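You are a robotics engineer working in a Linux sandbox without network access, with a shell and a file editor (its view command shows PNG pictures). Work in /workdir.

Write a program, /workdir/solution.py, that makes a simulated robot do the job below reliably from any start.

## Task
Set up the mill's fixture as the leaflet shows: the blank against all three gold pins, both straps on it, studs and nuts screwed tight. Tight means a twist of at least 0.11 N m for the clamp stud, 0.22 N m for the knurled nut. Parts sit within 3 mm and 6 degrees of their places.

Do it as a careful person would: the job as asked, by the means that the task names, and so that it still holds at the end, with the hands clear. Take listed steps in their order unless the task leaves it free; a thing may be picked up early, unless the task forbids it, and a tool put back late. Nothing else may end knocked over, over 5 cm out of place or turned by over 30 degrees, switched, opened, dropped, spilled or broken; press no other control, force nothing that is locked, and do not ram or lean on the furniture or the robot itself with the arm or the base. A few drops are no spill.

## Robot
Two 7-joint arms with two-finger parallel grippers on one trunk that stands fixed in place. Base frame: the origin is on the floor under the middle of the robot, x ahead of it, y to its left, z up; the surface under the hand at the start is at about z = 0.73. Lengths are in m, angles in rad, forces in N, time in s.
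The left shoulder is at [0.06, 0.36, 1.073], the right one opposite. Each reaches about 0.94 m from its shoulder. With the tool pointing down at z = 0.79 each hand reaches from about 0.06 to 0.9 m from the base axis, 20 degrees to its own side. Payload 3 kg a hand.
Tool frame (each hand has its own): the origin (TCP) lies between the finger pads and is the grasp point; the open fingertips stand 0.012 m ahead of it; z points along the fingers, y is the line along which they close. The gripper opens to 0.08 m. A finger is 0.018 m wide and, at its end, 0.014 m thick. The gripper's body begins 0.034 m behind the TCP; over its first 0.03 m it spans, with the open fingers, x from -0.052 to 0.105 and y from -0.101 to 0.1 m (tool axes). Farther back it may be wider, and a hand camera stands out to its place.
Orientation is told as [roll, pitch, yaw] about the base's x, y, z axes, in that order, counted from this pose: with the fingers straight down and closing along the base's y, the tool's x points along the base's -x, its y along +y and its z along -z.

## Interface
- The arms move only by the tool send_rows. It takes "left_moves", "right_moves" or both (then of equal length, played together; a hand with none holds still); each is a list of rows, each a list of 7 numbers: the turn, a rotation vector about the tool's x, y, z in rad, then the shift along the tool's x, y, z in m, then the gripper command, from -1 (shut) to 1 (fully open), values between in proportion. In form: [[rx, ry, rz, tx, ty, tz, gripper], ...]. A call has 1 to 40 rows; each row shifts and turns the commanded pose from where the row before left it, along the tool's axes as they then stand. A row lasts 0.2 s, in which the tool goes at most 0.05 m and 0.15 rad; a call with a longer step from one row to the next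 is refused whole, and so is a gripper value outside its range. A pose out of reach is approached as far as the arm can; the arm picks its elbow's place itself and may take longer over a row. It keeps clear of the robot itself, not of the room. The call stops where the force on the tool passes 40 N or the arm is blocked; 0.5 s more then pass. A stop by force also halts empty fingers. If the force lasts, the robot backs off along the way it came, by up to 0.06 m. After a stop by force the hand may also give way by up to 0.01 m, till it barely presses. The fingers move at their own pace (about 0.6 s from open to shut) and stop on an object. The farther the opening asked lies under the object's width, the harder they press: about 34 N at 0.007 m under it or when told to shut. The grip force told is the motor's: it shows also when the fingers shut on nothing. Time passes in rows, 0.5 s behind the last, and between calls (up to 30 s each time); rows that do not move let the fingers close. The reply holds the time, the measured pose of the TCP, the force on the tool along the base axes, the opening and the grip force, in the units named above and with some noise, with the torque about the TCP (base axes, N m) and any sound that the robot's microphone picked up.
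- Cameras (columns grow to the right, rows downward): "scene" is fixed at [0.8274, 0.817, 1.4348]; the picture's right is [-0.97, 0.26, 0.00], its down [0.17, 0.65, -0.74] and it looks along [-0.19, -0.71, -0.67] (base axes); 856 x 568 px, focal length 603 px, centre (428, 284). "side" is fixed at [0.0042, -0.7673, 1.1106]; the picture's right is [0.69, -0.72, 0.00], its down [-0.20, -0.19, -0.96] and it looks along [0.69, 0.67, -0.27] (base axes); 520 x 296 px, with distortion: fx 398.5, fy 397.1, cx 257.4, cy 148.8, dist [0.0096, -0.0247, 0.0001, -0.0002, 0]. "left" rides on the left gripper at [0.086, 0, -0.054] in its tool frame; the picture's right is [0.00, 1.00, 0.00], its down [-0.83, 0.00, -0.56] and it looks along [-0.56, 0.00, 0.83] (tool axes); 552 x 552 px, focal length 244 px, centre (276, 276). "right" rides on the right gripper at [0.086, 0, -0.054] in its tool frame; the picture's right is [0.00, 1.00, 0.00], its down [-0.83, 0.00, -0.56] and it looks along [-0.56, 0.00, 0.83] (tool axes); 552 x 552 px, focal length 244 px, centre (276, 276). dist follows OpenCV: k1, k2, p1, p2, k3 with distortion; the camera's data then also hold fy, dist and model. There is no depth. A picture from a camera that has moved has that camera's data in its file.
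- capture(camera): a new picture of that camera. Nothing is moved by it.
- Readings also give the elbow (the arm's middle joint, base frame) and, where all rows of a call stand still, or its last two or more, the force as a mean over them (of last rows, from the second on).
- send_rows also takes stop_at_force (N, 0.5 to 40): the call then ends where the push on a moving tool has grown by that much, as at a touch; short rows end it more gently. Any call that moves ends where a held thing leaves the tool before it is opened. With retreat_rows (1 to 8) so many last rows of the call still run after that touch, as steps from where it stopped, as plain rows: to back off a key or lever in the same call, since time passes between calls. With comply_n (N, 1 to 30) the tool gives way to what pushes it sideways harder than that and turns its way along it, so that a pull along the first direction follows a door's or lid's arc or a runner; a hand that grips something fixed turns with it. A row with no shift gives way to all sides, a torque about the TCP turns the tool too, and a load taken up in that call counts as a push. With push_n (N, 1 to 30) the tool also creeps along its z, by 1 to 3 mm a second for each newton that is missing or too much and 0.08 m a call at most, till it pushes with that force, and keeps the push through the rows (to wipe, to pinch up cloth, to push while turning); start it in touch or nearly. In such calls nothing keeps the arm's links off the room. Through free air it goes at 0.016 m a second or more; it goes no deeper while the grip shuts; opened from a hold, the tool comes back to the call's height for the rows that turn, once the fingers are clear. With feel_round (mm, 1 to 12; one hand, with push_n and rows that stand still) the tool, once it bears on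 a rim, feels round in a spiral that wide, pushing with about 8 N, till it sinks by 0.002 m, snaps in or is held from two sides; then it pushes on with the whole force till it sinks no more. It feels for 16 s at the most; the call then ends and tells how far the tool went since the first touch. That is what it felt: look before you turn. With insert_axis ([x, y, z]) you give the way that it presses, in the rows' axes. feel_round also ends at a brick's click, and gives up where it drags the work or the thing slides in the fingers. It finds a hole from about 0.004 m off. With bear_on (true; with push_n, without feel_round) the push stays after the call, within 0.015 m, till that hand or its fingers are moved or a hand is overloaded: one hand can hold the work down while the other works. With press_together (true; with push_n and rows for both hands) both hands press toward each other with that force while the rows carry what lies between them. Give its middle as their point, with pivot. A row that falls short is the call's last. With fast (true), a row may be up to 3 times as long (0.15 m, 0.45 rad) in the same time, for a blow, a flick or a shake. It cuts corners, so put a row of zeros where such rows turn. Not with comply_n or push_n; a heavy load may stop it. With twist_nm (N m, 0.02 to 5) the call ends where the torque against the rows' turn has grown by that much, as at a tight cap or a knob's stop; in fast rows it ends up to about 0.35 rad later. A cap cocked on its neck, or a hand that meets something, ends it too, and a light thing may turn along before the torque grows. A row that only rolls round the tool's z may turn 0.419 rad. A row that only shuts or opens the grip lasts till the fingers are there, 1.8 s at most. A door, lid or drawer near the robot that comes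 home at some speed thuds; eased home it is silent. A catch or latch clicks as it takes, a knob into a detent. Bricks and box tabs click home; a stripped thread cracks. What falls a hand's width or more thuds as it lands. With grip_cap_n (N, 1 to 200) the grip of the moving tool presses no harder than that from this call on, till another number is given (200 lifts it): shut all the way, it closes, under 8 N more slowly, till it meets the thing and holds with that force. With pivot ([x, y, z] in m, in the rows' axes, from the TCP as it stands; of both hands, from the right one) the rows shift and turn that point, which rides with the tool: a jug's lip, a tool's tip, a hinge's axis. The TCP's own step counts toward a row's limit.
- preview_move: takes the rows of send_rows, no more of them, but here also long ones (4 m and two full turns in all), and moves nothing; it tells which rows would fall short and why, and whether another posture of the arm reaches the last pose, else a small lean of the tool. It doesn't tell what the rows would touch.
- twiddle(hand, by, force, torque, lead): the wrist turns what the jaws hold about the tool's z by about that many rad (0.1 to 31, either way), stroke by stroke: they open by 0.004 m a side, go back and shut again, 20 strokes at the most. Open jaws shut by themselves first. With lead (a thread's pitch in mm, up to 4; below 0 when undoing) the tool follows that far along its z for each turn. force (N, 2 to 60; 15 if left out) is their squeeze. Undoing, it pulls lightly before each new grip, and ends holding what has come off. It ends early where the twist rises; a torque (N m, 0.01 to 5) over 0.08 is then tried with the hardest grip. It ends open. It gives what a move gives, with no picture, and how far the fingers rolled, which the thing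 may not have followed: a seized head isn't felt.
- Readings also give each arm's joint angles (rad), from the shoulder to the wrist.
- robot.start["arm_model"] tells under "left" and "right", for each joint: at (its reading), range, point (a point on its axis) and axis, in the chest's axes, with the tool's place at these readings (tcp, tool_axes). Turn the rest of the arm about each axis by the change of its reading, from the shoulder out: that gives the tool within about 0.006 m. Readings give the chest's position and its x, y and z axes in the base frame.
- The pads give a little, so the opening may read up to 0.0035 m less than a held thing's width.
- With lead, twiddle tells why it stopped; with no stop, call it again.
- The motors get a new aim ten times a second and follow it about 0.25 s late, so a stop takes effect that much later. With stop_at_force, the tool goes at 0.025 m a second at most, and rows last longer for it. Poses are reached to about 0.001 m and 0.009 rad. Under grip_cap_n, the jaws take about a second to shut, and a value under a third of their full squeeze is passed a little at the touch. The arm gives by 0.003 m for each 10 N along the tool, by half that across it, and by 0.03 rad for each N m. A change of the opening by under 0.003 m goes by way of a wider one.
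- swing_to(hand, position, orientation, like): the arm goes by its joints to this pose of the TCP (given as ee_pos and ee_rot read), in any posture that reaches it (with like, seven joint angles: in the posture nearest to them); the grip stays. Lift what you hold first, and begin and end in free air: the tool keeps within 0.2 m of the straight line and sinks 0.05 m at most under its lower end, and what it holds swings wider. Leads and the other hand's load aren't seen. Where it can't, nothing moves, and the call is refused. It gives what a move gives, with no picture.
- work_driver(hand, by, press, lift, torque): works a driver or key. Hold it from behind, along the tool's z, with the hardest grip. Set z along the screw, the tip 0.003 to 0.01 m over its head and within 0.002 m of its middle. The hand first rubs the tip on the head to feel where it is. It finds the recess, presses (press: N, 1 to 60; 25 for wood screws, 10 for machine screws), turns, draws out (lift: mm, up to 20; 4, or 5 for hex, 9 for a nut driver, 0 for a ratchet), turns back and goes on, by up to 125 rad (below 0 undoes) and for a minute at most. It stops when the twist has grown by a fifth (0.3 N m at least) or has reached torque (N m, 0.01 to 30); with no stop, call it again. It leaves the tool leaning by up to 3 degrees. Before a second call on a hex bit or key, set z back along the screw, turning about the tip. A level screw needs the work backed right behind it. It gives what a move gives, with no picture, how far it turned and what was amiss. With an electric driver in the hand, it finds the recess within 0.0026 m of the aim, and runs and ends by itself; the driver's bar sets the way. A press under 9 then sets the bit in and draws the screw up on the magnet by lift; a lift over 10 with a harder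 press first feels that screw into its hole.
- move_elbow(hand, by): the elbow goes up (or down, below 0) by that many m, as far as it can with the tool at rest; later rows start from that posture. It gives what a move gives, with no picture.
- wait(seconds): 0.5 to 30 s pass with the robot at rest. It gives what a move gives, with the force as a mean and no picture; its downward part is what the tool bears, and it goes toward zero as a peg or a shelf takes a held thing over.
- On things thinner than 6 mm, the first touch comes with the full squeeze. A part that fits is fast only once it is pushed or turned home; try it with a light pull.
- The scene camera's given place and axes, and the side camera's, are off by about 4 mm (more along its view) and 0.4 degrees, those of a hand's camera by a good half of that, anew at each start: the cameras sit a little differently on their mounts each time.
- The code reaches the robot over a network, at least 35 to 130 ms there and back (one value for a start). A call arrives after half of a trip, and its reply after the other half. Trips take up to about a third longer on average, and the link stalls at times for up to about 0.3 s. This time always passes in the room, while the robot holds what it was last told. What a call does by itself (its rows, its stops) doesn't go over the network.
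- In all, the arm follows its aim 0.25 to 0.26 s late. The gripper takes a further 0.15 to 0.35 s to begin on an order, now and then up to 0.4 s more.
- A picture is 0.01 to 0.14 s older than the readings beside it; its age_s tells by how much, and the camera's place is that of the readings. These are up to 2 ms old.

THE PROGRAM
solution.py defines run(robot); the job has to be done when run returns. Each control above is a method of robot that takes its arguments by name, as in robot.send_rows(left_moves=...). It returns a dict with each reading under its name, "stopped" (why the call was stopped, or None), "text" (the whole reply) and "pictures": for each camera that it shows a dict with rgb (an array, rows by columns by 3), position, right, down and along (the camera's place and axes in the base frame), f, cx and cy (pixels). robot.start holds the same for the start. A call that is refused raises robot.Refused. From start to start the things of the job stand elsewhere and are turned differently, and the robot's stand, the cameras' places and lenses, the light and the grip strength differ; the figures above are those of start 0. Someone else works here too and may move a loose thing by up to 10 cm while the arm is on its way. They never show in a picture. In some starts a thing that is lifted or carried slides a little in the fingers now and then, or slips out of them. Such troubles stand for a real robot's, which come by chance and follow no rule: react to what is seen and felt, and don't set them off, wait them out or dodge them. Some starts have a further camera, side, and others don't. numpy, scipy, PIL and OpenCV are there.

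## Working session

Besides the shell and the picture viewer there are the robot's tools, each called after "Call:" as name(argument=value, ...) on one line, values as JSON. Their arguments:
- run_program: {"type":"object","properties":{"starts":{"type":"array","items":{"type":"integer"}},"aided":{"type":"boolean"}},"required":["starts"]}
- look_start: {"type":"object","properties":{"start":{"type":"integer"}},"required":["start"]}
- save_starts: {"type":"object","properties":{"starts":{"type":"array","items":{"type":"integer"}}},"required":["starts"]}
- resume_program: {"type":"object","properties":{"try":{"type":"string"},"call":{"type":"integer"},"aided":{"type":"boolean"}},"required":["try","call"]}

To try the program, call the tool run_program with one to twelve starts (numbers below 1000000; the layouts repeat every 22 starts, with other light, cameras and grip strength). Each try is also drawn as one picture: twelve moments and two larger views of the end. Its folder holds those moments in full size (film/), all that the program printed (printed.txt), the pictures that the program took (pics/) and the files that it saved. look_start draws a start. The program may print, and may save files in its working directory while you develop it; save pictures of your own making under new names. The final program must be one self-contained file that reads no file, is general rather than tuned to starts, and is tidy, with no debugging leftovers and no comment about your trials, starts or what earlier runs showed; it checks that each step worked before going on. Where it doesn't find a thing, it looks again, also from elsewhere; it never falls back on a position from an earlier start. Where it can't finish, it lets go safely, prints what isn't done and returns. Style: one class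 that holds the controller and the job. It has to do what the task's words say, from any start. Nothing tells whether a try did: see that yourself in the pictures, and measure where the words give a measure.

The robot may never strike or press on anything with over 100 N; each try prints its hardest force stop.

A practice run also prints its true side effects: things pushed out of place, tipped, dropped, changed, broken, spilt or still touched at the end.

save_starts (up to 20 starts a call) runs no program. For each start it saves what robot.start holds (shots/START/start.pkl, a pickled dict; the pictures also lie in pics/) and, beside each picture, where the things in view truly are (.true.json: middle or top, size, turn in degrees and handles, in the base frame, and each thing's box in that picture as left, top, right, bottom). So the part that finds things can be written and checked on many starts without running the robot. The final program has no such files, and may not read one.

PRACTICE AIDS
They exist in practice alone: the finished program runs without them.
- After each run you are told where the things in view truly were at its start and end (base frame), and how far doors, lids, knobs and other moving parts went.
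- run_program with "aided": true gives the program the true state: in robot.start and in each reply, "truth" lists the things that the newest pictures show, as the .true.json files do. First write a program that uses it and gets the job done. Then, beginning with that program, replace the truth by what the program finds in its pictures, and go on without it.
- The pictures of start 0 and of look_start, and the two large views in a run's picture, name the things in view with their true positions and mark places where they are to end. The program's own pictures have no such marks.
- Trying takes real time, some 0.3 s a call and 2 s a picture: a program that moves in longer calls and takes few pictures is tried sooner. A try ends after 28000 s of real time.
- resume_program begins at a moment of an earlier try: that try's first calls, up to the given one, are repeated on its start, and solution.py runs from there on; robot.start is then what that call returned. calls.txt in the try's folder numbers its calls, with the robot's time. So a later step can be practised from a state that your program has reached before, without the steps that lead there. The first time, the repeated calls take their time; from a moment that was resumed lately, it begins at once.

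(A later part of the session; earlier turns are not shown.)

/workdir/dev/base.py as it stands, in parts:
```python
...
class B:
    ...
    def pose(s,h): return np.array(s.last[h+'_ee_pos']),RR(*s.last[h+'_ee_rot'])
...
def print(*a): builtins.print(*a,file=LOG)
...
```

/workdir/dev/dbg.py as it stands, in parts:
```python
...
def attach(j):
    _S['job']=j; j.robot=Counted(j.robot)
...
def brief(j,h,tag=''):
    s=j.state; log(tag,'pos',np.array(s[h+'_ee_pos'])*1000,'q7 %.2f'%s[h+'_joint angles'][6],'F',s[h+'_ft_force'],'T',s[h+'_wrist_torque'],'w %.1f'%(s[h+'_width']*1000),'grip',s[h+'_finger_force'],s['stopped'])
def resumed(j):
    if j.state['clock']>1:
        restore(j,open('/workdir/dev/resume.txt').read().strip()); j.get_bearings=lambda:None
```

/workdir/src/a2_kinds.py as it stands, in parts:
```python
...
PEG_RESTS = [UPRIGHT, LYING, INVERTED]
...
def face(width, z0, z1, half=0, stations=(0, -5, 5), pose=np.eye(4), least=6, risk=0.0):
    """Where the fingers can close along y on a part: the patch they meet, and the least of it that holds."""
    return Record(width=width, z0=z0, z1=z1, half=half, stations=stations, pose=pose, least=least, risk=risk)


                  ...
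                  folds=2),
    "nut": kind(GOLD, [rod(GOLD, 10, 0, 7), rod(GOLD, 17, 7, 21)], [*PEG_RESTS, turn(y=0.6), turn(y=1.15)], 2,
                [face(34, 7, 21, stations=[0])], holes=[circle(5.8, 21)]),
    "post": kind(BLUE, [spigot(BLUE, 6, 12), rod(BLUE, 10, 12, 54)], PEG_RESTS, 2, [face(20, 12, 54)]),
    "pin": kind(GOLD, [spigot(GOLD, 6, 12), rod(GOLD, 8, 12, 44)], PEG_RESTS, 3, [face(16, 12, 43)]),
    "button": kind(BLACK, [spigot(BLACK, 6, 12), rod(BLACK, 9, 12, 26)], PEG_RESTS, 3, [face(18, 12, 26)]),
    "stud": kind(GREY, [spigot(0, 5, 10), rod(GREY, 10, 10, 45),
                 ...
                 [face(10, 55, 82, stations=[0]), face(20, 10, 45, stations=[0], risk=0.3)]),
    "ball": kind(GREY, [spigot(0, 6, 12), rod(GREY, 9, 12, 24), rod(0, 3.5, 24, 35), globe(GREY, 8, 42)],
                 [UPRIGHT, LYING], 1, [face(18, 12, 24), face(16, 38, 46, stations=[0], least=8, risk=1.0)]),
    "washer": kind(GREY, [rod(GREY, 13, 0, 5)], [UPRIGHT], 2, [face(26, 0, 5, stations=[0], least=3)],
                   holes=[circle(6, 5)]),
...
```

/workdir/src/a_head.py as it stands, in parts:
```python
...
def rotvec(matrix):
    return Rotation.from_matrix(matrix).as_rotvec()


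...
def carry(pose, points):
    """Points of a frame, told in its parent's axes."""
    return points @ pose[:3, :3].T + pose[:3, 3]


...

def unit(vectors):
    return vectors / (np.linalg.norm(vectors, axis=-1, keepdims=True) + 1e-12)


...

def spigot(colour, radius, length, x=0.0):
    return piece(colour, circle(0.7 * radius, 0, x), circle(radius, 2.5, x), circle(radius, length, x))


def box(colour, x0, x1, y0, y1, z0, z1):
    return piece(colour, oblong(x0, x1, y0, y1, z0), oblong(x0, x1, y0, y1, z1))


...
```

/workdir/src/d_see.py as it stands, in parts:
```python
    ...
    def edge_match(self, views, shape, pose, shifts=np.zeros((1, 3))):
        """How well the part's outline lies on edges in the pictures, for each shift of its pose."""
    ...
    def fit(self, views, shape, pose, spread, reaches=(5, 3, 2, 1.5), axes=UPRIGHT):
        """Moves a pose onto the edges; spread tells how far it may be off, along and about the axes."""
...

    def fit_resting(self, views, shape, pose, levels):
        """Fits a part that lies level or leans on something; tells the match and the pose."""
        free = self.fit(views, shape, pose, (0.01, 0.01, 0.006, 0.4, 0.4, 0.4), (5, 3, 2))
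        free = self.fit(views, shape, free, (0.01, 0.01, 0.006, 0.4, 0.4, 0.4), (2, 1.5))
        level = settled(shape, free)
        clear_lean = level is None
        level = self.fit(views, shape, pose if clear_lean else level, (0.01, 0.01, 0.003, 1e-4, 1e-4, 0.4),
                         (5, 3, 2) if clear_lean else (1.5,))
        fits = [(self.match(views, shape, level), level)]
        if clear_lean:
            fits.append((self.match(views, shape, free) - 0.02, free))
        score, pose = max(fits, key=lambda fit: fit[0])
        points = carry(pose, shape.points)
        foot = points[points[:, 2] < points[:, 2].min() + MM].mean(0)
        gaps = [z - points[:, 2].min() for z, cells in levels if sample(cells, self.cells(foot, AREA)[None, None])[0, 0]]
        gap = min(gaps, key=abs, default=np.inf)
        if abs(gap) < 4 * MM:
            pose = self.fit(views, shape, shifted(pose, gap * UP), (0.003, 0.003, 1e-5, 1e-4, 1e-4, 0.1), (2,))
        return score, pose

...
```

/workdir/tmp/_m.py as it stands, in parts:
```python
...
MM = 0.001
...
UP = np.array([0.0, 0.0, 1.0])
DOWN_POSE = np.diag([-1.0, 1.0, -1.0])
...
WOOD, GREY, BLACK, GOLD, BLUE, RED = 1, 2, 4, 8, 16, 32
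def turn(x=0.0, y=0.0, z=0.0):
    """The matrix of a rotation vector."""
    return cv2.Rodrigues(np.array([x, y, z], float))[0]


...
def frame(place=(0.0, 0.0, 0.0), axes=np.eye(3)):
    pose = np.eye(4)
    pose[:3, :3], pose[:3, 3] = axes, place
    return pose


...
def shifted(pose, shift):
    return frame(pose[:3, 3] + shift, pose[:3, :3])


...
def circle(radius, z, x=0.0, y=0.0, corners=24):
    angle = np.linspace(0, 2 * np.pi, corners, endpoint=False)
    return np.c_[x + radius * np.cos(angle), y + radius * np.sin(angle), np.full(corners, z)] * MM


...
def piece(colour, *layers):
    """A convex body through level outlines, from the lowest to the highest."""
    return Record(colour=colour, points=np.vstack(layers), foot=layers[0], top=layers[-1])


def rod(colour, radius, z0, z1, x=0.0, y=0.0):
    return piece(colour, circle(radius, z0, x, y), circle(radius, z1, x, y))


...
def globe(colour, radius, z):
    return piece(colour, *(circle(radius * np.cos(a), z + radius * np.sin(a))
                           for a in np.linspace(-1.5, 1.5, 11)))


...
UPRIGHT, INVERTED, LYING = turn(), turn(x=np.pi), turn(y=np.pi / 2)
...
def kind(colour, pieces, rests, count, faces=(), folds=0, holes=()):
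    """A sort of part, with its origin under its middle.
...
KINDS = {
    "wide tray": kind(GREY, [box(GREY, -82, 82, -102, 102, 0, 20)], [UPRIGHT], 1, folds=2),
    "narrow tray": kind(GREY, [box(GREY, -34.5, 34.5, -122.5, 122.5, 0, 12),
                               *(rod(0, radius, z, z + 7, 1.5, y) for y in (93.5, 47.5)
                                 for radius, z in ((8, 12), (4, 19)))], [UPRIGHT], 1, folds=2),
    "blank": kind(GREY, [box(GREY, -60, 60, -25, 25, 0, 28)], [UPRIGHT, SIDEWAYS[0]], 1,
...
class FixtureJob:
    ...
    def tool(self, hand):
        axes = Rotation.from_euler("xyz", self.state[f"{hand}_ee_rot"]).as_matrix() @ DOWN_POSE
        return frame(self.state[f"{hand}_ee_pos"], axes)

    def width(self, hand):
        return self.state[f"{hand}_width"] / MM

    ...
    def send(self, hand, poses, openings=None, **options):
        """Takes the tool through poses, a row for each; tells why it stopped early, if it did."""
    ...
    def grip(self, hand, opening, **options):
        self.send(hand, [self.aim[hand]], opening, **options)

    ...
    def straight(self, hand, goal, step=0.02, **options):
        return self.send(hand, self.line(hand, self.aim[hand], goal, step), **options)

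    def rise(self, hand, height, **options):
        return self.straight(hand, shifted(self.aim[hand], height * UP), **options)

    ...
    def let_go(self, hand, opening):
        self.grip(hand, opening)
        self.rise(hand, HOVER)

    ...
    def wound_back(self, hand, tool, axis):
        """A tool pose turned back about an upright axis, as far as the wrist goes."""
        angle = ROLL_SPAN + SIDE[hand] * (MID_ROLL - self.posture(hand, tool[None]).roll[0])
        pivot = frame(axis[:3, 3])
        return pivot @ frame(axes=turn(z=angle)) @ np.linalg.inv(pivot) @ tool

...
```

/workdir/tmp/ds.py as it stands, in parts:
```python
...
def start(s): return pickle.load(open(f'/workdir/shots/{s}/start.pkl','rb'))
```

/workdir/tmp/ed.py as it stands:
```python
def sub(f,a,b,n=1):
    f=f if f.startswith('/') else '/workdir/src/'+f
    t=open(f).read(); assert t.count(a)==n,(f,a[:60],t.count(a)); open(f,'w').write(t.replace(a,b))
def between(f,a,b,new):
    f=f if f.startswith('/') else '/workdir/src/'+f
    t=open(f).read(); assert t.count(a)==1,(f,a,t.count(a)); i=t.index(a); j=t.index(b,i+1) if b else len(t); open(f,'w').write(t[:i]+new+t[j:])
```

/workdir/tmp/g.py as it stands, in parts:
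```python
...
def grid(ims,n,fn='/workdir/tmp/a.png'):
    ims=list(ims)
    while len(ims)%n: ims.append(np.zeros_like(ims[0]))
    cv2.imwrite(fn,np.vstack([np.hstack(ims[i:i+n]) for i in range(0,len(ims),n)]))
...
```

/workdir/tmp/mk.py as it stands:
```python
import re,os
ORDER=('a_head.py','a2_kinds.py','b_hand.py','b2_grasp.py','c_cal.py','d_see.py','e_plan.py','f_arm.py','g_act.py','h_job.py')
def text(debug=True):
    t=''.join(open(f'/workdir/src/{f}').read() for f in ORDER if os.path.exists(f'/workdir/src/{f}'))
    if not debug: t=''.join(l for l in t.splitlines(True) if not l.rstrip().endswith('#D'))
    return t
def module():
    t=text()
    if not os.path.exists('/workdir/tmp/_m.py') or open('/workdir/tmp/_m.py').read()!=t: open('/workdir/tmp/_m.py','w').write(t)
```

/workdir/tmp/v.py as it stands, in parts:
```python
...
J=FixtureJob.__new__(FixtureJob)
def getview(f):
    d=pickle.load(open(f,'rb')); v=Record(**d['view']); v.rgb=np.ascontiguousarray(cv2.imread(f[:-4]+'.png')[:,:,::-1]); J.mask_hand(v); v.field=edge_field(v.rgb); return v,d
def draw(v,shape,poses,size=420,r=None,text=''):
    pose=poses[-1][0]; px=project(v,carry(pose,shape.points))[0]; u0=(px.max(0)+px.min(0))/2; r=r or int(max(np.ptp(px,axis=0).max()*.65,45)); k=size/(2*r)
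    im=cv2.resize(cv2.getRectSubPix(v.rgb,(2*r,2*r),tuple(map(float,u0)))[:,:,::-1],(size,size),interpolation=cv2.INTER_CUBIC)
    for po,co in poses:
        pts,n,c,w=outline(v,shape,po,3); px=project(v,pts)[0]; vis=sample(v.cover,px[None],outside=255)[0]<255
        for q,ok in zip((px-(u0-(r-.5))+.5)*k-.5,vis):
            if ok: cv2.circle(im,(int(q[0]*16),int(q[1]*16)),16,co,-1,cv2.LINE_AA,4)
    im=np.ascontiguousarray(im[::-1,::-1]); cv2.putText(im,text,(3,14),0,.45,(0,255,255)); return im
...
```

```bash
cd /workdir; cat tmp/build.py; cat > dev/e5.py <<'E'


def run(robot):
    j = FixtureJob(robot); attach(j); resumed(j); h = "left"
    stud = [p for p in j.parts if p.name == "stud" and p.goal][0]
    target = j.plate[h] @ np.linalg.solve(j.fixture, stud.pose)
    def tz(n=6):
        j.send(h, [j.aim[h]] * n); return j.state[h + "_wrist_torque"][2]
    def curve(tag, step, n):
        out = []
        for i in range(n):
            j.send(h, [j.aim[h] @ frame(axes=turn(z=step))] * 6)
            out.append(j.state[h + "_wrist_torque"][2])
            if "heard" in j.state["text"]: out.append("heard")
        log(tag, out, "w", j.width(h), j.state[h + "_finger_force"], j.state[h + "_ft_force"])
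    def go(z, opening):
        t = j.wound_back(h, target @ frame((0, 0, z * MM), DOWN_POSE), target) @ frame(axes=turn(z=0.5))
        j.grip(h, opening); j.straight(h, shifted(t, 0.02 * UP)); j.straight(h, t, stop_at_force=5); brief(j, h, "at %d" % z)
    go(69, 18)
    log("free", [tz(1) for _ in range(8)], [tz(8) for _ in range(8)])
    log(j.state["text"])
    j.grip(h, 0); brief(j, h, "thread")
    curve("tighten", 0.03, 14); curve("more", 0.15, 5); curve("undo", -0.03, 22); curve("again", 0.03, 24)
    go(48, 28); j.rise(h, 1.2 * MM); brief(j, h, "body")
    j.grip(h, 0); brief(j, h, "body")
    curve("tighten", 0.03, 20); curve("more", 0.15, 10); curve("undo", -0.03, 24)
    j.let_go(h, 30)
E
echo /workdir/runs/016_start18/0093_cp.z > dev/resume.txt; python tmp/build.py e5
```

```text
import sys; sys.path.insert(0,'/workdir/tmp'); import mk
a=sys.argv[1] if len(sys.argv)>1 else ''
t=mk.text(a!='final')
if a and a!='final': t+=open(f'/workdir/dev/{a}.py').read()
open('/workdir/solution.py','w').write(t); compile(t,'s','exec'); print(len(t.splitlines()),'lines')
1412 lines
```

Call:
resume_program(try="016_start18", call=93)

```text
start 18: the program ran to its end; ended at 478 s after 146 calls; force stops 0; side effects: none; picture: runs/017_start18/film.png
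truly, at the start (base frame, m): rest button middle [0.687, 0.278, 0.743], turned 69.0 degrees; locating pin middle [0.58, 0.452, 0.76], turned -90.0 degrees; rest button middle [0.441, 0.309, 0.743], turned 163.0 degrees; locating pin middle [0.58, 0.404, 0.76], turned -90.0 degrees; rest button middle [0.466, 0.383, 0.743], turned 134.0 degrees; locating pin middle [0.509, 0.26, 0.752], turned 9.0 degrees; datum ball middle [0.784, 0.32, 0.755], turned 69.0 degrees; setting block middle [0.616, -0.199, 0.746], turned 48.0 degrees; flat blank middle [0.48, -0.045, 0.744], turned -34.0 degrees; heel post middle [0.431, 0.514, 0.757], turned -46.0 degrees; toe strap middle [0.489, -0.165, 0.737], turned -21.0 degrees; thick washer middle [0.68, -0.143, 0.752], turned -90.0 degrees; heel post middle [0.762, 0.116, 0.757], turned 41.0 degrees; toe strap middle [0.571, -0.37, 0.737], turned -87.0 degrees; thick washer middle [0.68, -0.189, 0.752], turned -90.0 degrees; clamp stud middle [0.632, 0.452, 0.782], turned -90.0 degrees
truly, at the end (base frame, m): rest button middle [0.687, 0.278, 0.743], turned 69.0 degrees; locating pin middle [0.58, 0.452, 0.76], turned -90.0 degrees; rest button middle [0.441, 0.309, 0.743], turned 163.0 degrees; locating pin middle [0.58, 0.404, 0.76], turned -90.0 degrees; rest button middle [0.466, 0.383, 0.743], turned 134.0 degrees; locating pin middle [0.509, 0.26, 0.752], turned 9.0 degrees; datum ball middle [0.784, 0.32, 0.755], turned 69.0 degrees; setting block middle [0.616, -0.199, 0.746], turned 48.0 degrees; flat blank middle [0.48, -0.045, 0.744], turned -34.0 degrees; heel post middle [0.431, 0.514, 0.757], turned -46.0 degrees; toe strap middle [0.489, -0.165, 0.737], turned -21.0 degrees; thick washer middle [0.68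, -0.143, 0.752], turned -90.0 degrees; heel post middle [0.762, 0.116, 0.757], turned 41.0 degrees; toe strap middle [0.571, -0.37, 0.737], turned -87.0 degrees; thick washer middle [0.68, -0.189, 0.752], turned -90.0 degrees; clamp stud middle [0.632, 0.452, 0.782], turned -90.0 degrees
```

```bash
cd /workdir; cat runs/017_start18/log.txt | cut -c1-420
```

```text
  96  230.1     0    1 at 69 pos [614.2 -13.  848.7] q7 1.49 F [0.1, -0.4, -0.3] T [0.01, 0.0, -0.03] w 18.5 grip 0.10 None
 112  253.6    24    1 free [-0.01, -0.02, -0.04, 0.0, -0.04, -0.03, 0.02, -0.03] [0.01, 0.01, -0.02, -0.01, 0.03, -0.02, 0.0, 0.04]
 112  253.6    24    1 clock: 253.6
left_ee_pos: [0.6142, -0.0128, 0.8488]
left_ee_rot: [-0.001, 0.005, 1.543]
left_ft_force: [0.4, -0.3, -0.2]
left_mean force: [0.19, 0.03, -0.03]
left_wrist_torque: [-0.03, 0.01, 0.04]
left_width: 0.0185
left_finger_force: 0.2
left_joint angles: [1.571, 1.419, -1.412, 1.646, 1.435, 1.401, 1.491]
left_elbow: [0.1412, 0.0489, 1.1082]
right_ee_pos: [0.3974, -0.4994, 1.0472]
right_ee_rot: [-0.002, 0.004, 0.0]
right_ft_force: [-0.2, -1.0, -0.5]
right_mean force: [0.05, 0.06, -0.04]
right_wrist_torque: [-0.02, -0.03, 0.04]
right_width: 0.0802
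right_finger_force: 0.1
right_joint angles: [0.251, -0.656, -0.607, 2.649, -0.405, 1.093, -0.056]
right_elbow: [-0.0611, -0.4402, 1.3639]
left joints allow a turn about the tool's z of: [6.283, -0.524]
chest position: [0.0001, 0.0001, 1.073]
chest axes: [[1.0, 0.0, 0.0], [0.0, 1.0, 0.0], [0.0, 0.0, 1.0]]
 113  254.8    25    1 thread pos [614.8 -13.  848.9] q7 1.49 F [2.2, -1.0, -0.2] T [-0.02, 0.01, -0.05] w 9.5 grip 31.00 None
 127  279.7    65    1 tighten [0.05, 0.02, 0.04, 0.04, 0.1, 0.18, 0.09, 0.1, 0.08, 0.08, 0.07, 0.1, 0.03, 0.04] w 9.50 31.10 [6.4, 1.1, -0.4]
 132  288.6    82    1 more [0.12, 0.07, -0.01, 0.09, 0.02] w 9.50 31.30 [3.6, -0.3, 0.0]
 154  328.5   143    1 undo [-0.08, -0.04, -0.06, -0.04, -0.05, -0.06, -0.05, -0.05, -0.11, -0.09, -0.09, -0.11, -0.08, -0.06, -0.09, -0.11, -0.03, -0.02, -0.09, -0.05, 0.0, -0.02] w 9.50 30.90 [3.4, -1.0, -0.7]
 178  371.2   210    1 again [0.03, 0.04, 0.04, 0.04, 0.0, 0.03, 0.05, 0.01, 0.03, 0.05, 0.1, 0.13, 0.08, 0.12, 0.1, 0.1, 0.1, 0.13, 0.07, 0.05, 0.06, 0.03, 0.03, 0.03] w 9.50 31.20 [2.9, -1.2, -0.5]
 181  375.4   216    1    .. send_rows {'stop_at_force': 5} | stopped in row 2 (left hand): the force on the tool changed by as much as was asked; the commanded pose now lies on the row's line, as far along as the tool got
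 181  377.1   216    1 at 48 pos [614.8 -12.9 829.9] q7 1.25 F [0.0, -0.4, -0.4] T [0.03, -0.01, 0.0] w 28.4 grip 0.00 stopped in row 2 (left hand): the force on the tool changed by as much as was asked; the commanded pose now lies on the row's line, as far along as the tool got
 182  377.9   217    1 body pos [614.8 -12.7 831.2] q7 1.25 F [1.1, -0.1, -0.3] T [0.01, -0.01, -0.01] w 28.4 grip 0.00 None
 183  379.1   219    1 body pos [615.  -12.8 831.2] q7 1.25 F [1.8, 0.0, -0.8] T [-0.02, -0.02, -0.02] w 18.7 grip 30.90 None
 203  414.6   281    1 tighten [0.25, 0.16, 0.14, 0.18, 0.2, 0.18, 0.17, 0.18, 0.12, 0.1, 0.07, 0.13, 0.16, 0.19, 0.26, 0.18, 0.26, 0.23, 0.21, 0.18] w 18.70 31.30 [3.9, -1.4, -2.1]
 213  432.4   309    1 more [0.02, 0.2, 0.05, 0.16, 0.18, 0.04, 0.16, 0.11, 0.07, 0.23] w 18.60 31.60 [-0.2, 0.5, 1.0]
 237  475.2   370    1 undo [-0.1, -0.13, -0.12, -0.18, -0.21, -0.14, -0.17, -0.17, -0.17, -0.15, -0.1, -0.13, -0.09, -0.08, -0.02, 0.02, -0.05, -0.01, -0.03, -0.02, 0.0, 0.04, 0.0, 0.03] w 18.80 30.90 [0.2, -0.2, -0.1]
```

```bash
cd /workdir; cat tmp/ed.py; python - <<'E'
import sys; sys.path.insert(0,'tmp')
from ed import *
sub('a_head.py','''def unit(vectors):''','''def swung(pose, point, rotation):
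    """A pose turned by a rotation vector about a point."""
    return frame(point, turn(*rotation)) @ shifted(pose, -point)


def unit(vectors):''')
sub('d_see.py','''    def fit_resting(self''','''    def track(self, views, shape, pose, axes=UPRIGHT, sink=1e-5):
        """Fits a part that may have slid along two of the axes and turned about the third."""
        turns = shape.folds or abs(pose[:3, 2] @ axes[:, 2]) < 0.9
        steps = int(np.ptp(shape.points, axis=0).max() / (8 * MM)) + 2
        shifts, starts = np.mgrid[-13:14, -13:14, 0:1].reshape(3, -1).T * MM @ axes.T, []
        for angle in np.linspace(-0.3, 0.3, 2 * steps + 1) if turns else [0]:
            turned = swung(pose, carry(pose, shape.middle), angle * axes[:, 2])
            scores = self.edge_match(views, shape, turned, shifts)
            starts.append((scores.max(), shifted(turned, shifts[scores.argmax()])))
        spread = (0.002, 0.002, sink, 1e-4, 1e-4, 0.05 if turns else 1e-4)
        near = self.fit(views, shape, pose, spread, (7, 4, 2, 1.5), axes)
        far = self.fit(views, shape, max(starts, key=lambda start: start[0])[1], spread, (3, 2, 1.5), axes)
        return far if self.edge_match(views, shape, far) > self.edge_match(views, shape, near) + 0.08 else near

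    def fit_resting(self''')
E
cat > tmp/t15.py <<'E'
import sys,glob,time; sys.path.insert(0,'/workdir/tmp')
from v import *
rng=np.random.default_rng(0); J.table=.73
for f in sorted(sum([glob.glob(f'/workdir/runs/{r}/*held_*.pkl') for r in sys.argv[1:]],[])):
    v,d=getview(f); v.labels=np.zeros_like(v.cover); sh=KINDS[d['name_']]; tool=d['tool']; ax=tool[:3,[2,0,1]]
    t=time.time(); p=J.track([v],sh,d['prior'],ax,2e-4); t=time.time()-t
    def diff(a,b): return '%.1f/%.0f'%(np.linalg.norm(carry(a,sh.middle)-carry(b,sh.middle))*1000,np.degrees(np.linalg.norm(rotvec(a[:3,:3]@b[:3,:3].T))))
    out=[]
    for k in range(4):
        q=swung(shifted(p,ax@np.r_[rng.uniform(-9,9,2),0]*MM),carry(p,sh.middle),ax[:,2]*rng.uniform(-.2,.2))
        r=J.track([v],sh,q,ax,2e-4); out.append(diff(r,p)+'(%.2f)'%J.edge_match([v],sh,r)[0])
    bad=[o for o in out if float(o.split('/')[0])>1 or int(o.split('/')[1].split('(')[0])>2]
    if bad or float(diff(p,d['pose']).split('/')[0])>.6: print(f[24:-4],'%.2fs'%t,'%.2f'%J.edge_match([v],sh,p)[0],diff(p,d['pose']),bad)
E
export OMP_NUM_THREADS=1 OPENBLAS_NUM_THREADS=1; ls runs/016*/*held*.pkl | wc -l; python tmp/t15.py 016_start9 016_start1 016_start18
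```

```text
def sub(f,a,b,n=1):
    f=f if f.startswith('/') else '/workdir/src/'+f
    t=open(f).read(); assert t.count(a)==n,(f,a[:60],t.count(a)); open(f,'w').write(t.replace(a,b))
def between(f,a,b,new):
    f=f if f.startswith('/') else '/workdir/src/'+f
    t=open(f).read(); assert t.count(a)==1,(f,a,t.count(a)); i=t.index(a); j=t.index(b,i+1) if b else len(t); open(f,'w').write(t[:i]+new+t[j:])
46
/0059_held_stud 0.13s 0.60 0.0/0 ['6.6/5(0.64)', '4.5/4(0.63)', '4.4/3(0.64)']
/0101_held_stud 0.12s 0.66 0.0/0 ['5.3/4(0.67)', '6.7/5(0.68)', '5.6/5(0.69)', '1.6/1(0.69)']
/0143_held_button 0.04s 0.54 7.6/3 ['2.5/11(0.49)', '1.2/0(0.57)', '1.8/1(0.56)', '1.6/0(0.57)']
/0157_held_button 0.04s 0.77 5.1/4 ['1.3/0(0.78)', '1.8/5(0.72)', '2.8/2(0.72)']
/0172_held_button 0.04s 0.76 5.9/0 ['0.2/5(0.74)']
/0186_held_pin 0.06s 0.53 5.3/2 ['1.6/1(0.54)', '1.3/0(0.56)']
/0202_held_pin 0.06s 0.55 0.0/0 ['0.3/3(0.63)', '1.7/1(0.60)', '0.6/3(0.63)']
/0217_held_pin 0.05s 0.71 3.7/0 ['7.1/8(0.72)', '5.1/6(0.68)', '1.1/1(0.71)']
/0254_held_post 0.06s 0.68 0.0/0 ['3.7/4(0.71)', '3.7/4(0.71)', '4.0/5(0.68)']
/0268_held_block 0.11s 0.64 1.0/1 ['4.7/1(0.67)', '2.5/0(0.66)', '3.1/1(0.60)']
/0284_held_ball 0.09s 0.44 11.1/2 ['1.4/1(0.45)', '6.0/3(0.40)', '1.1/1(0.43)']
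/0369_held_washer 0.04s 0.54 0.2/0 ['8.2/7(0.57)', '5.8/4(0.58)', '4.6/2(0.59)', '4.8/1(0.57)']
/0384_held_washer 0.04s 0.70 0.0/0 ['5.7/4(0.72)', '2.5/1(0.72)', '1.4/0(0.71)']
/0405_held_nut 0.07s 0.70 0.0/0 ['1.9/1(0.70)']
/0418_held_nut 0.07s 0.65 0.0/0 ['1.5/0(0.65)']
/0464_held_nut 0.07s 0.67 0.0/0 ['1.2/0(0.71)']
8/0059_held_stud 0.12s 0.68 0.0/0 ['3.9/3(0.66)', '2.4/3(0.69)', '1.5/1(0.68)', '3.1/3(0.65)']
8/0101_held_stud 0.12s 0.69 0.0/0 ['4.8/4(0.71)', '4.1/4(0.70)']
8/0143_held_button 0.04s 0.81 7.7/0 ['1.6/1(0.81)']
8/0184_held_button 0.04s 0.79 5.8/3 ['1.1/0(0.78)', '4.6/7(0.72)']
8/0198_held_pin 0.06s 0.71 2.0/1 []
8/0211_held_post 0.08s 0.55 0.0/0 ['5.0/4(0.63)', '3.9/4(0.62)', '3.8/3(0.62)', '4.3/4(0.63)']
8/0224_held_pin 0.06s 0.69 2.5/2 ['1.1/0(0.71)', '1.4/0(0.72)', '1.9/0(0.71)']
/0059_held_stud 0.12s 0.72 0.0/0 ['5.3/4(0.72)', '5.1/4(0.73)', '1.6/1(0.72)']
/0101_held_stud 0.12s 0.73 0.0/0 ['1.2/1(0.72)', '1.9/2(0.75)']
/0143_held_button 0.03s 0.80 11.9/7 ['8.8/8(0.81)', '8.7/9(0.82)', '7.3/9(0.82)', '5.5/9(0.80)']
/0157_held_button 0.03s 0.77 6.9/0 ['1.4/1(0.79)', '1.7/2(0.77)']
/0172_held_button 0.04s 0.76 5.4/3 ['0.4/7(0.73)', '1.8/6(0.71)']
/0187_held_pin 0.05s 0.51 9.6/5 ['3.8/3(0.56)', '5.3/6(0.57)', '1.3/0(0.50)', '3.0/2(0.56)']
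/0202_held_pin 0.05s 0.70 2.7/1 ['1.2/1(0.68)']
/0216_held_pin 0.05s 0.66 7.7/2 ['3.1/6(0.66)', '4.0/6(0.67)', '3.0/2(0.70)']
/0230_held_post 0.07s 0.54 8.9/2 ['10.0/11(0.57)', '7.7/12(0.53)', '10.7/10(0.57)']
/0245_held_post 0.06s 0.74 2.4/2 ['0.2/4(0.68)']
/0260_held_block 0.12s 0.80 0.0/0 ['1.5/0(0.81)', '1.8/0(0.81)', '1.1/0(0.78)', '1.4/1(0.79)']
/0275_held_ball 0.07s 0.61 0.0/0 ['10.2/25(0.65)', '6.8/28(0.67)', '3.8/4(0.61)', '14.9/26(0.61)']
/0290_held_blank 0.25s 0.70 8.6/1 []
/0337_held_washer 0.05s 0.58 8.2/3 ['2.1/3(0.57)', '1.8/1(0.58)']
/0351_held_washer 0.04s 0.69 0.0/0 ['4.4/2(0.73)', '7.9/5(0.72)', '6.6/4(0.72)']
/0365_held_nut 0.08s 0.68 0.1/0 ['1.7/0(0.70)', '1.4/0(0.70)']
/0411_held_nut 0.08s 0.63 0.1/0 ['1.4/0(0.67)', '2.6/0(0.67)', '2.4/0(0.67)']
```

```bash
cd /workdir; cat > tmp/t16.py <<'E'
import sys,glob,time; sys.path.insert(0,'/workdir/tmp')
from v import *
J.table=.73; ims=[]
for f in sys.argv[1:]:
    f=glob.glob('/workdir/runs/016_start'+f+'*held*.pkl')[0]
    v,d=getview(f); v.labels=np.zeros_like(v.cover); sh=KINDS[d['name_']]; tool=d['tool']; ax=tool[:3,[2,0,1]]
    p=J.track([v],sh,d['prior'],ax,2e-4)
    ims.append(draw(v,sh,[(p,(0,255,0)),(d['prior'],(0,0,255))],480,r=48,text=f[-20:]+str(np.round((p-d['prior'])[:3,3]@tool[:3,:3]*1000,1))))
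g.grid(ims,4)
E
python tmp/t16.py 9/0143 9/0157 9/0187 9/0230 1/0284 9/0337 9/0059 9/0365
```

```text
(no output)
```

View /workdir/tmp/a.png

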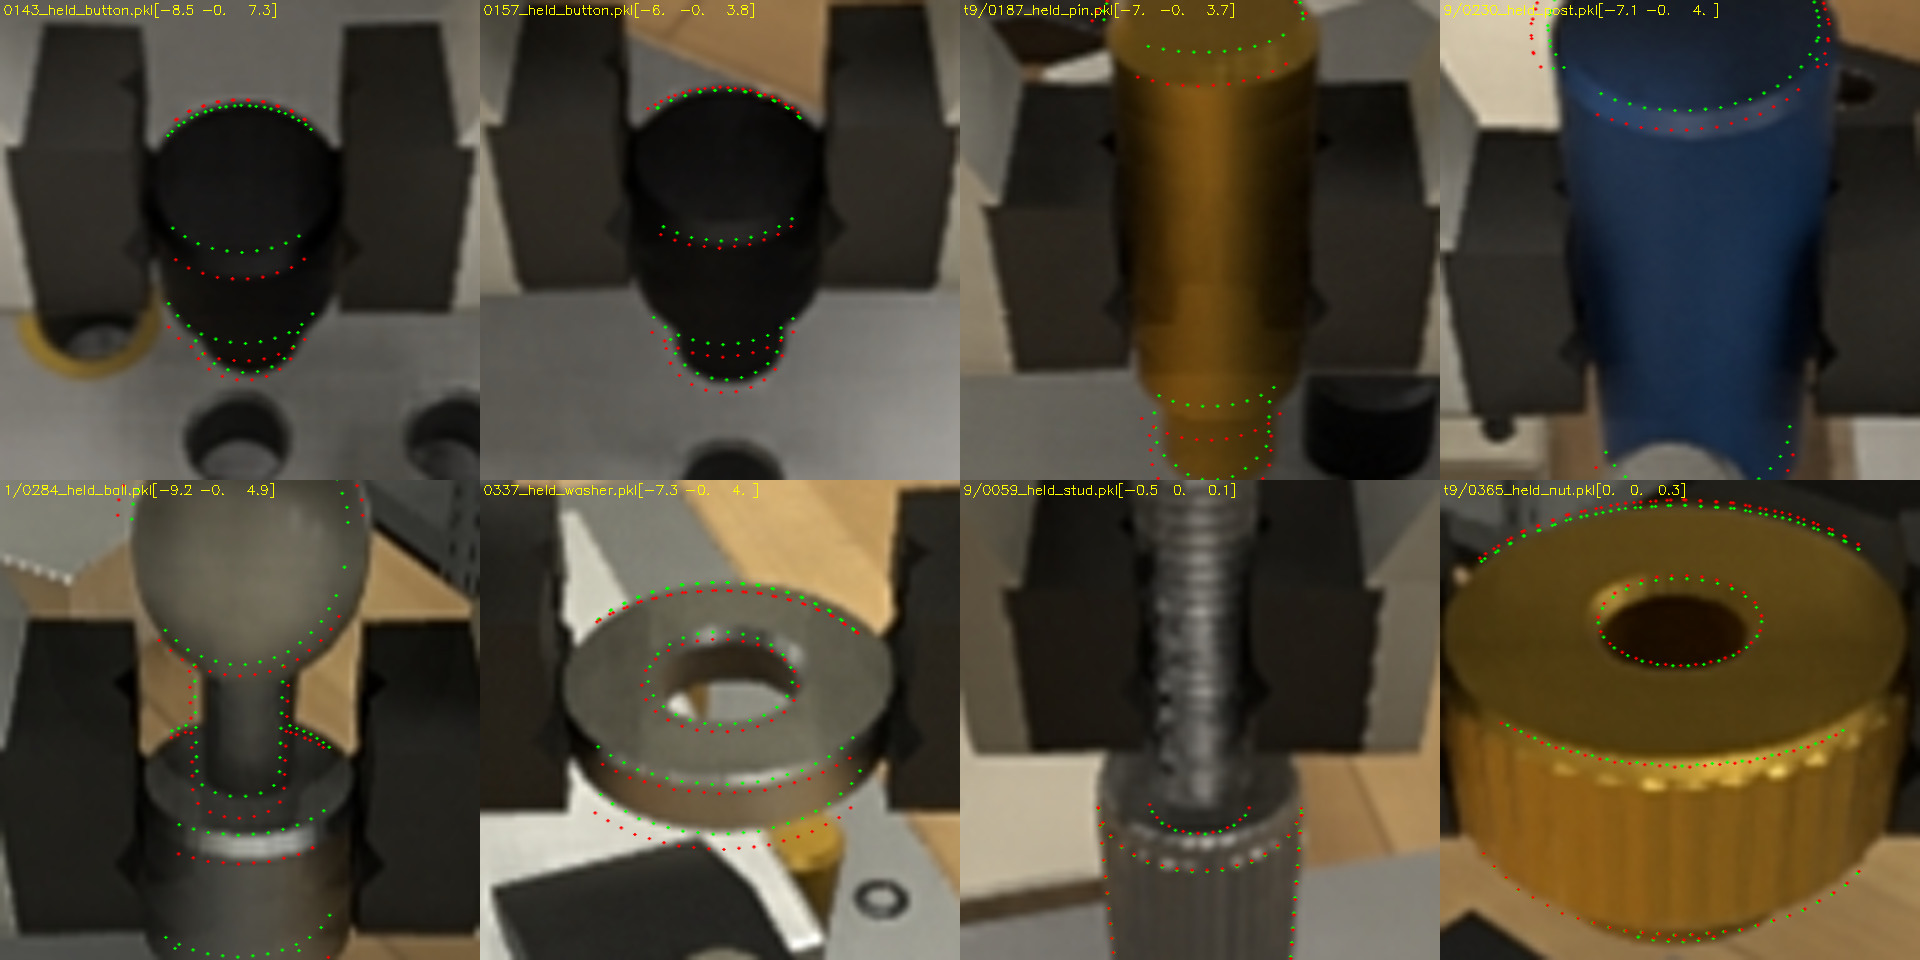

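```bash
cd /workdir; cat > tmp/t17.py <<'E'
import sys,glob,time; sys.path.insert(0,'/workdir/tmp')
from v import *
from scipy.optimize import minimize
J.table=.73
def crod(col,r,z0,z1,c0,c1): return piece(col,circle(r-c0,z0),circle(r,z0+c0),circle(r,z1-c1),circle(r-c1,z1))
def sp(col,r,l,a,b): return piece(col,circle(r-a,0),circle(r,b),circle(r,l))
M={'button':(lambda p:[sp(BLACK,p[0],12,p[1],p[2]),crod(BLACK,p[3],12,p[4],p[5],p[6])],[6,1.8,2.5,9,26,.8,.8]),
'pin':(lambda p:[sp(GOLD,p[0],12,p[1],p[2]),crod(GOLD,p[3],12,p[4],p[5],p[6])],[6,1.8,2.5,8,44,.8,.8]),
'post':(lambda p:[sp(BLUE,p[0],12,p[1],p[2]),crod(BLUE,p[3],12,p[4],p[5],p[6])],[6,1.8,2.5,10,54,.8,.8]),
'washer':(lambda p:[crod(GREY,p[0],0,p[1],p[2],p[2])],[13,5,.6]),
'nut':(lambda p:[crod(GOLD,p[0],0,7,.5,0.01),crod(GOLD,p[1],p[2],p[3],p[4],p[4])],[10,17,7,21,.8]),
'ball':(lambda p:[sp(0,6,12,1.8,2.5),crod(GREY,p[0],12,p[1],p[2],p[2]),rod(0,p[3],24,35),globe(GREY,p[4],p[5])],[9,24,.8,3,8,42])}
for name in sys.argv[1:]:
    data=[]
    for f in sorted(glob.glob(f'/workdir/runs/016*/*held_{name}.pkl')+glob.glob(f'/workdir/runs/016*/*hover_{name}.pkl')+glob.glob(f'/workdir/runs/016*/*placed_{name}.pkl')):
        v,d=getview(f); v.labels=np.zeros_like(v.cover)
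        if J.edge_match([v],KINDS[name],d['pose'])[0]>.3: data.append([v,d['prior'] if 'hover' not in f else d['pose'],'held' in f])
    def shape(p): return kind(KINDS[name].colour,M[name][0](p),[],1,holes=KINDS[name].holes)
    def score(p):
        sh=shape(p); return np.mean([J.edge_match([v],sh,po)[0] for v,po,_ in data])
    p=np.array(M[name][1],float); print(name,len(data),'old',np.mean([J.edge_match([v],KINDS[name],J.fit([v],KINDS[name],po,(.001,.001,.0005,1e-4,1e-4,1e-4),(4,2,1.5)))[0] for v,po,_ in data]).round(3))
    pri=[d[1] for d in data]
    for it in range(3):
        sh=shape(p)
        for d,po in zip(data,pri): d[1]=J.fit([d[0]],sh,po,(.001,.001,.0005 if d[2] else .0001,1e-4,1e-4,1e-4),(4,2,1.5))
        for i in range(len(p)):
            c=[p+np.eye(len(p))[i]*s for s in (-.6,-.3,-.15,0,.15,.3,.6)]; c=[q for q in c if q.min()>0]; p=max(c,key=score)
        print('  ',p,round(score(p),3))
E
export OMP_NUM_THREADS=1 OPENBLAS_NUM_THREADS=1; python tmp/t17.py button pin post washer nut ball
```

```text
button 25 old 0.658
   [ 5.4   2.1   2.5   8.7  26.    0.65  0.65] 0.766
   [ 5.25  2.4   2.35  8.7  25.85  0.65  0.35] 0.774
   [ 5.25  2.55  2.5   8.7  25.55  1.25  0.05] 0.79
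pin 22 old 0.614
   [ 5.4   2.4   3.1   7.7  44.15  0.95  1.1 ] 0.695
   [ 5.4   3.    3.1   7.55 44.45  0.65  1.25] 0.717
   [ 5.4   3.15  3.1   7.55 44.6   0.65  1.25] 0.718
post 15 old 0.646
   [ 5.4  1.8  3.1  9.7 54.3  0.2  0.8] 0.68
   [ 5.4   2.4   3.1   9.55 54.3   0.2   0.65] 0.689
   [ 5.25  1.8   3.1   9.55 54.3   0.2   0.65] 0.693
washer 12 old 0.591
   [13.    5.15  0.6 ] 0.62
   [13.    5.15  0.45] 0.617
   [12.85  5.15  0.3 ] 0.622
nut 14 old 0.71
   [10.6  17.15  6.85 21.    0.8 ] 0.743
   [10.9  17.15  6.7  21.    0.8 ] 0.743
   [11.05 17.15  6.7  21.    0.8 ] 0.744
ball 5 old 0.675
   [ 9.15 24.6   0.5   3.15  7.85 42.15] 0.686
   [ 9.   24.9   0.35  3.3   7.85 42.15] 0.689
   [ 9.   24.75  0.35  3.3   7.85 42.15] 0.693
```

```bash
cd /workdir; python - <<'E'
import sys; sys.path.insert(0,'tmp')
from ed import *
between('a_head.py','def spigot(','def box(','''def bevelled(colour, radius, z0, z1, bevel=0.7):
    return piece(colour, circle(radius - bevel, z0), circle(radius, z0 + bevel),
                 circle(radius, z1 - bevel), circle(radius - bevel, z1))


def spigot(colour, radius, length, x=0.0):
    return piece(colour, circle(0.62 * radius, 0, x), circle(radius, 2.7, x), circle(radius, length, x))


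''')
sub('a2_kinds.py','[rod(GOLD, 10, 0, 7), rod(GOLD, 17, 7, 21)], [*PEG_RESTS, turn(y=0.6), turn(y=1.15)], 2,\n                [face(34, 7, 21, stations=[0])], holes=[circle(5.8, 21)]),','[bevelled(GOLD, 11, 0, 7), bevelled(GOLD, 17.1, 7, 21)],\n                [*PEG_RESTS, turn(y=0.6), turn(y=1.15)], 2, [face(34, 7, 21, stations=[0])], holes=[circle(5.8, 21)]),')
sub('a2_kinds.py','[spigot(BLUE, 6, 12), rod(BLUE, 10, 12, 54)]','[spigot(BLUE, 5.5, 12), bevelled(BLUE, 9.8, 12, 54)]')
sub('a2_kinds.py','[spigot(GOLD, 6, 12), rod(GOLD, 8, 12, 44)]','[spigot(GOLD, 5.5, 12), bevelled(GOLD, 7.8, 12, 44, 1)]')
sub('a2_kinds.py','[spigot(BLACK, 6, 12), rod(BLACK, 9, 12, 26)]','[spigot(BLACK, 5.5, 12), bevelled(BLACK, 8.8, 12, 26)]')
sub('a2_kinds.py','[spigot(0, 6, 12), rod(GREY, 9, 12, 24), rod(0, 3.5, 24, 35), globe(GREY, 8, 42)]','[spigot(0, 5.5, 12), bevelled(GREY, 9, 12, 24.6), rod(0, 3.2, 24.6, 35), globe(GREY, 7.9, 42)]')
sub('a2_kinds.py','[rod(GREY, 13, 0, 5)]','[bevelled(GREY, 13, 0, 5, 0.5)]')
E
cat > tmp/t15.py <<'E'
import sys,glob,time; sys.path.insert(0,'/workdir/tmp')
from v import *
rng=np.random.default_rng(0); J.table=.73; res={}
for f in sorted(sum([glob.glob(f'/workdir/runs/{r}/*held_*.pkl') for r in sys.argv[1:]],[])):
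    v,d=getview(f); v.labels=np.zeros_like(v.cover); sh=KINDS[d['name_']]; tool=d['tool']; ax=tool[:3,[2,0,1]]
    near=J.fit([v],sh,d['prior'],(.002,.002,2e-4,1e-4,1e-4,.05),(7,4,2,1.5),ax); p=J.track([v],sh,d['prior'],ax,2e-4)
    def dist(a,b): return np.linalg.norm(carry(a,sh.middle)-carry(b,sh.middle))*1000
    out=[]
    for k in range(6):
        q=swung(shifted(near,ax@np.r_[rng.uniform(-7,7,2),0]*MM),carry(p,sh.middle),ax[:,2]*rng.uniform(-.15,.15))
        r=J.track([v],sh,q,ax,2e-4); out.append((dist(r,near),dist(r,q)))
    res.setdefault(d['name_'],[]).append(('%.2f'%J.edge_match([v],sh,near)[0]+('' if dist(p,near)<.01 else '>%.2f@%.0f'%(J.edge_match([v],sh,p)[0],dist(p,near))),out))
for k,r in res.items():
    e=np.array([o for _,oo in r for o in oo]); print(k,*[a for a,_ in r],'| err',np.percentile(e[:,0],[50,75,90]).round(1))
E
export OMP_NUM_THREADS=1 OPENBLAS_NUM_THREADS=1; python tmp/t15.py 016_start9 016_start1 016_start18
```

```text
stud 0.59 0.66 0.68 0.69 0.72 0.73 | err [2.3 5.7 7.6]
button 0.52 0.77 0.74 0.76 0.72 0.78 0.72 0.69 | err [2.1 3.  4.6]
pin 0.52 0.62 0.61 0.67 0.64>0.73@2 0.51 0.61 0.57>0.65@7 | err [3.2 4.1 5.2]
post 0.70 0.70 0.59 0.44>0.56@13 0.74 | err [1.  1.7 9.6]
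block 0.65 0.80 | err [2.  3.4 4. ]
ball 0.40 0.61 | err [7.2 8.1 8.5]
blank 0.65 0.10>0.70@9 | err [4.6 8.9 9.3]
strap 0.78 0.70 0.71 0.67 | err [0.2 0.3 0.4]
washer 0.59 0.72 0.59 0.71 | err [3.8 7.1 9. ]
nut 0.70 0.69 0.73 0.71 0.69 | err [0.7 1.4 1.9]
```

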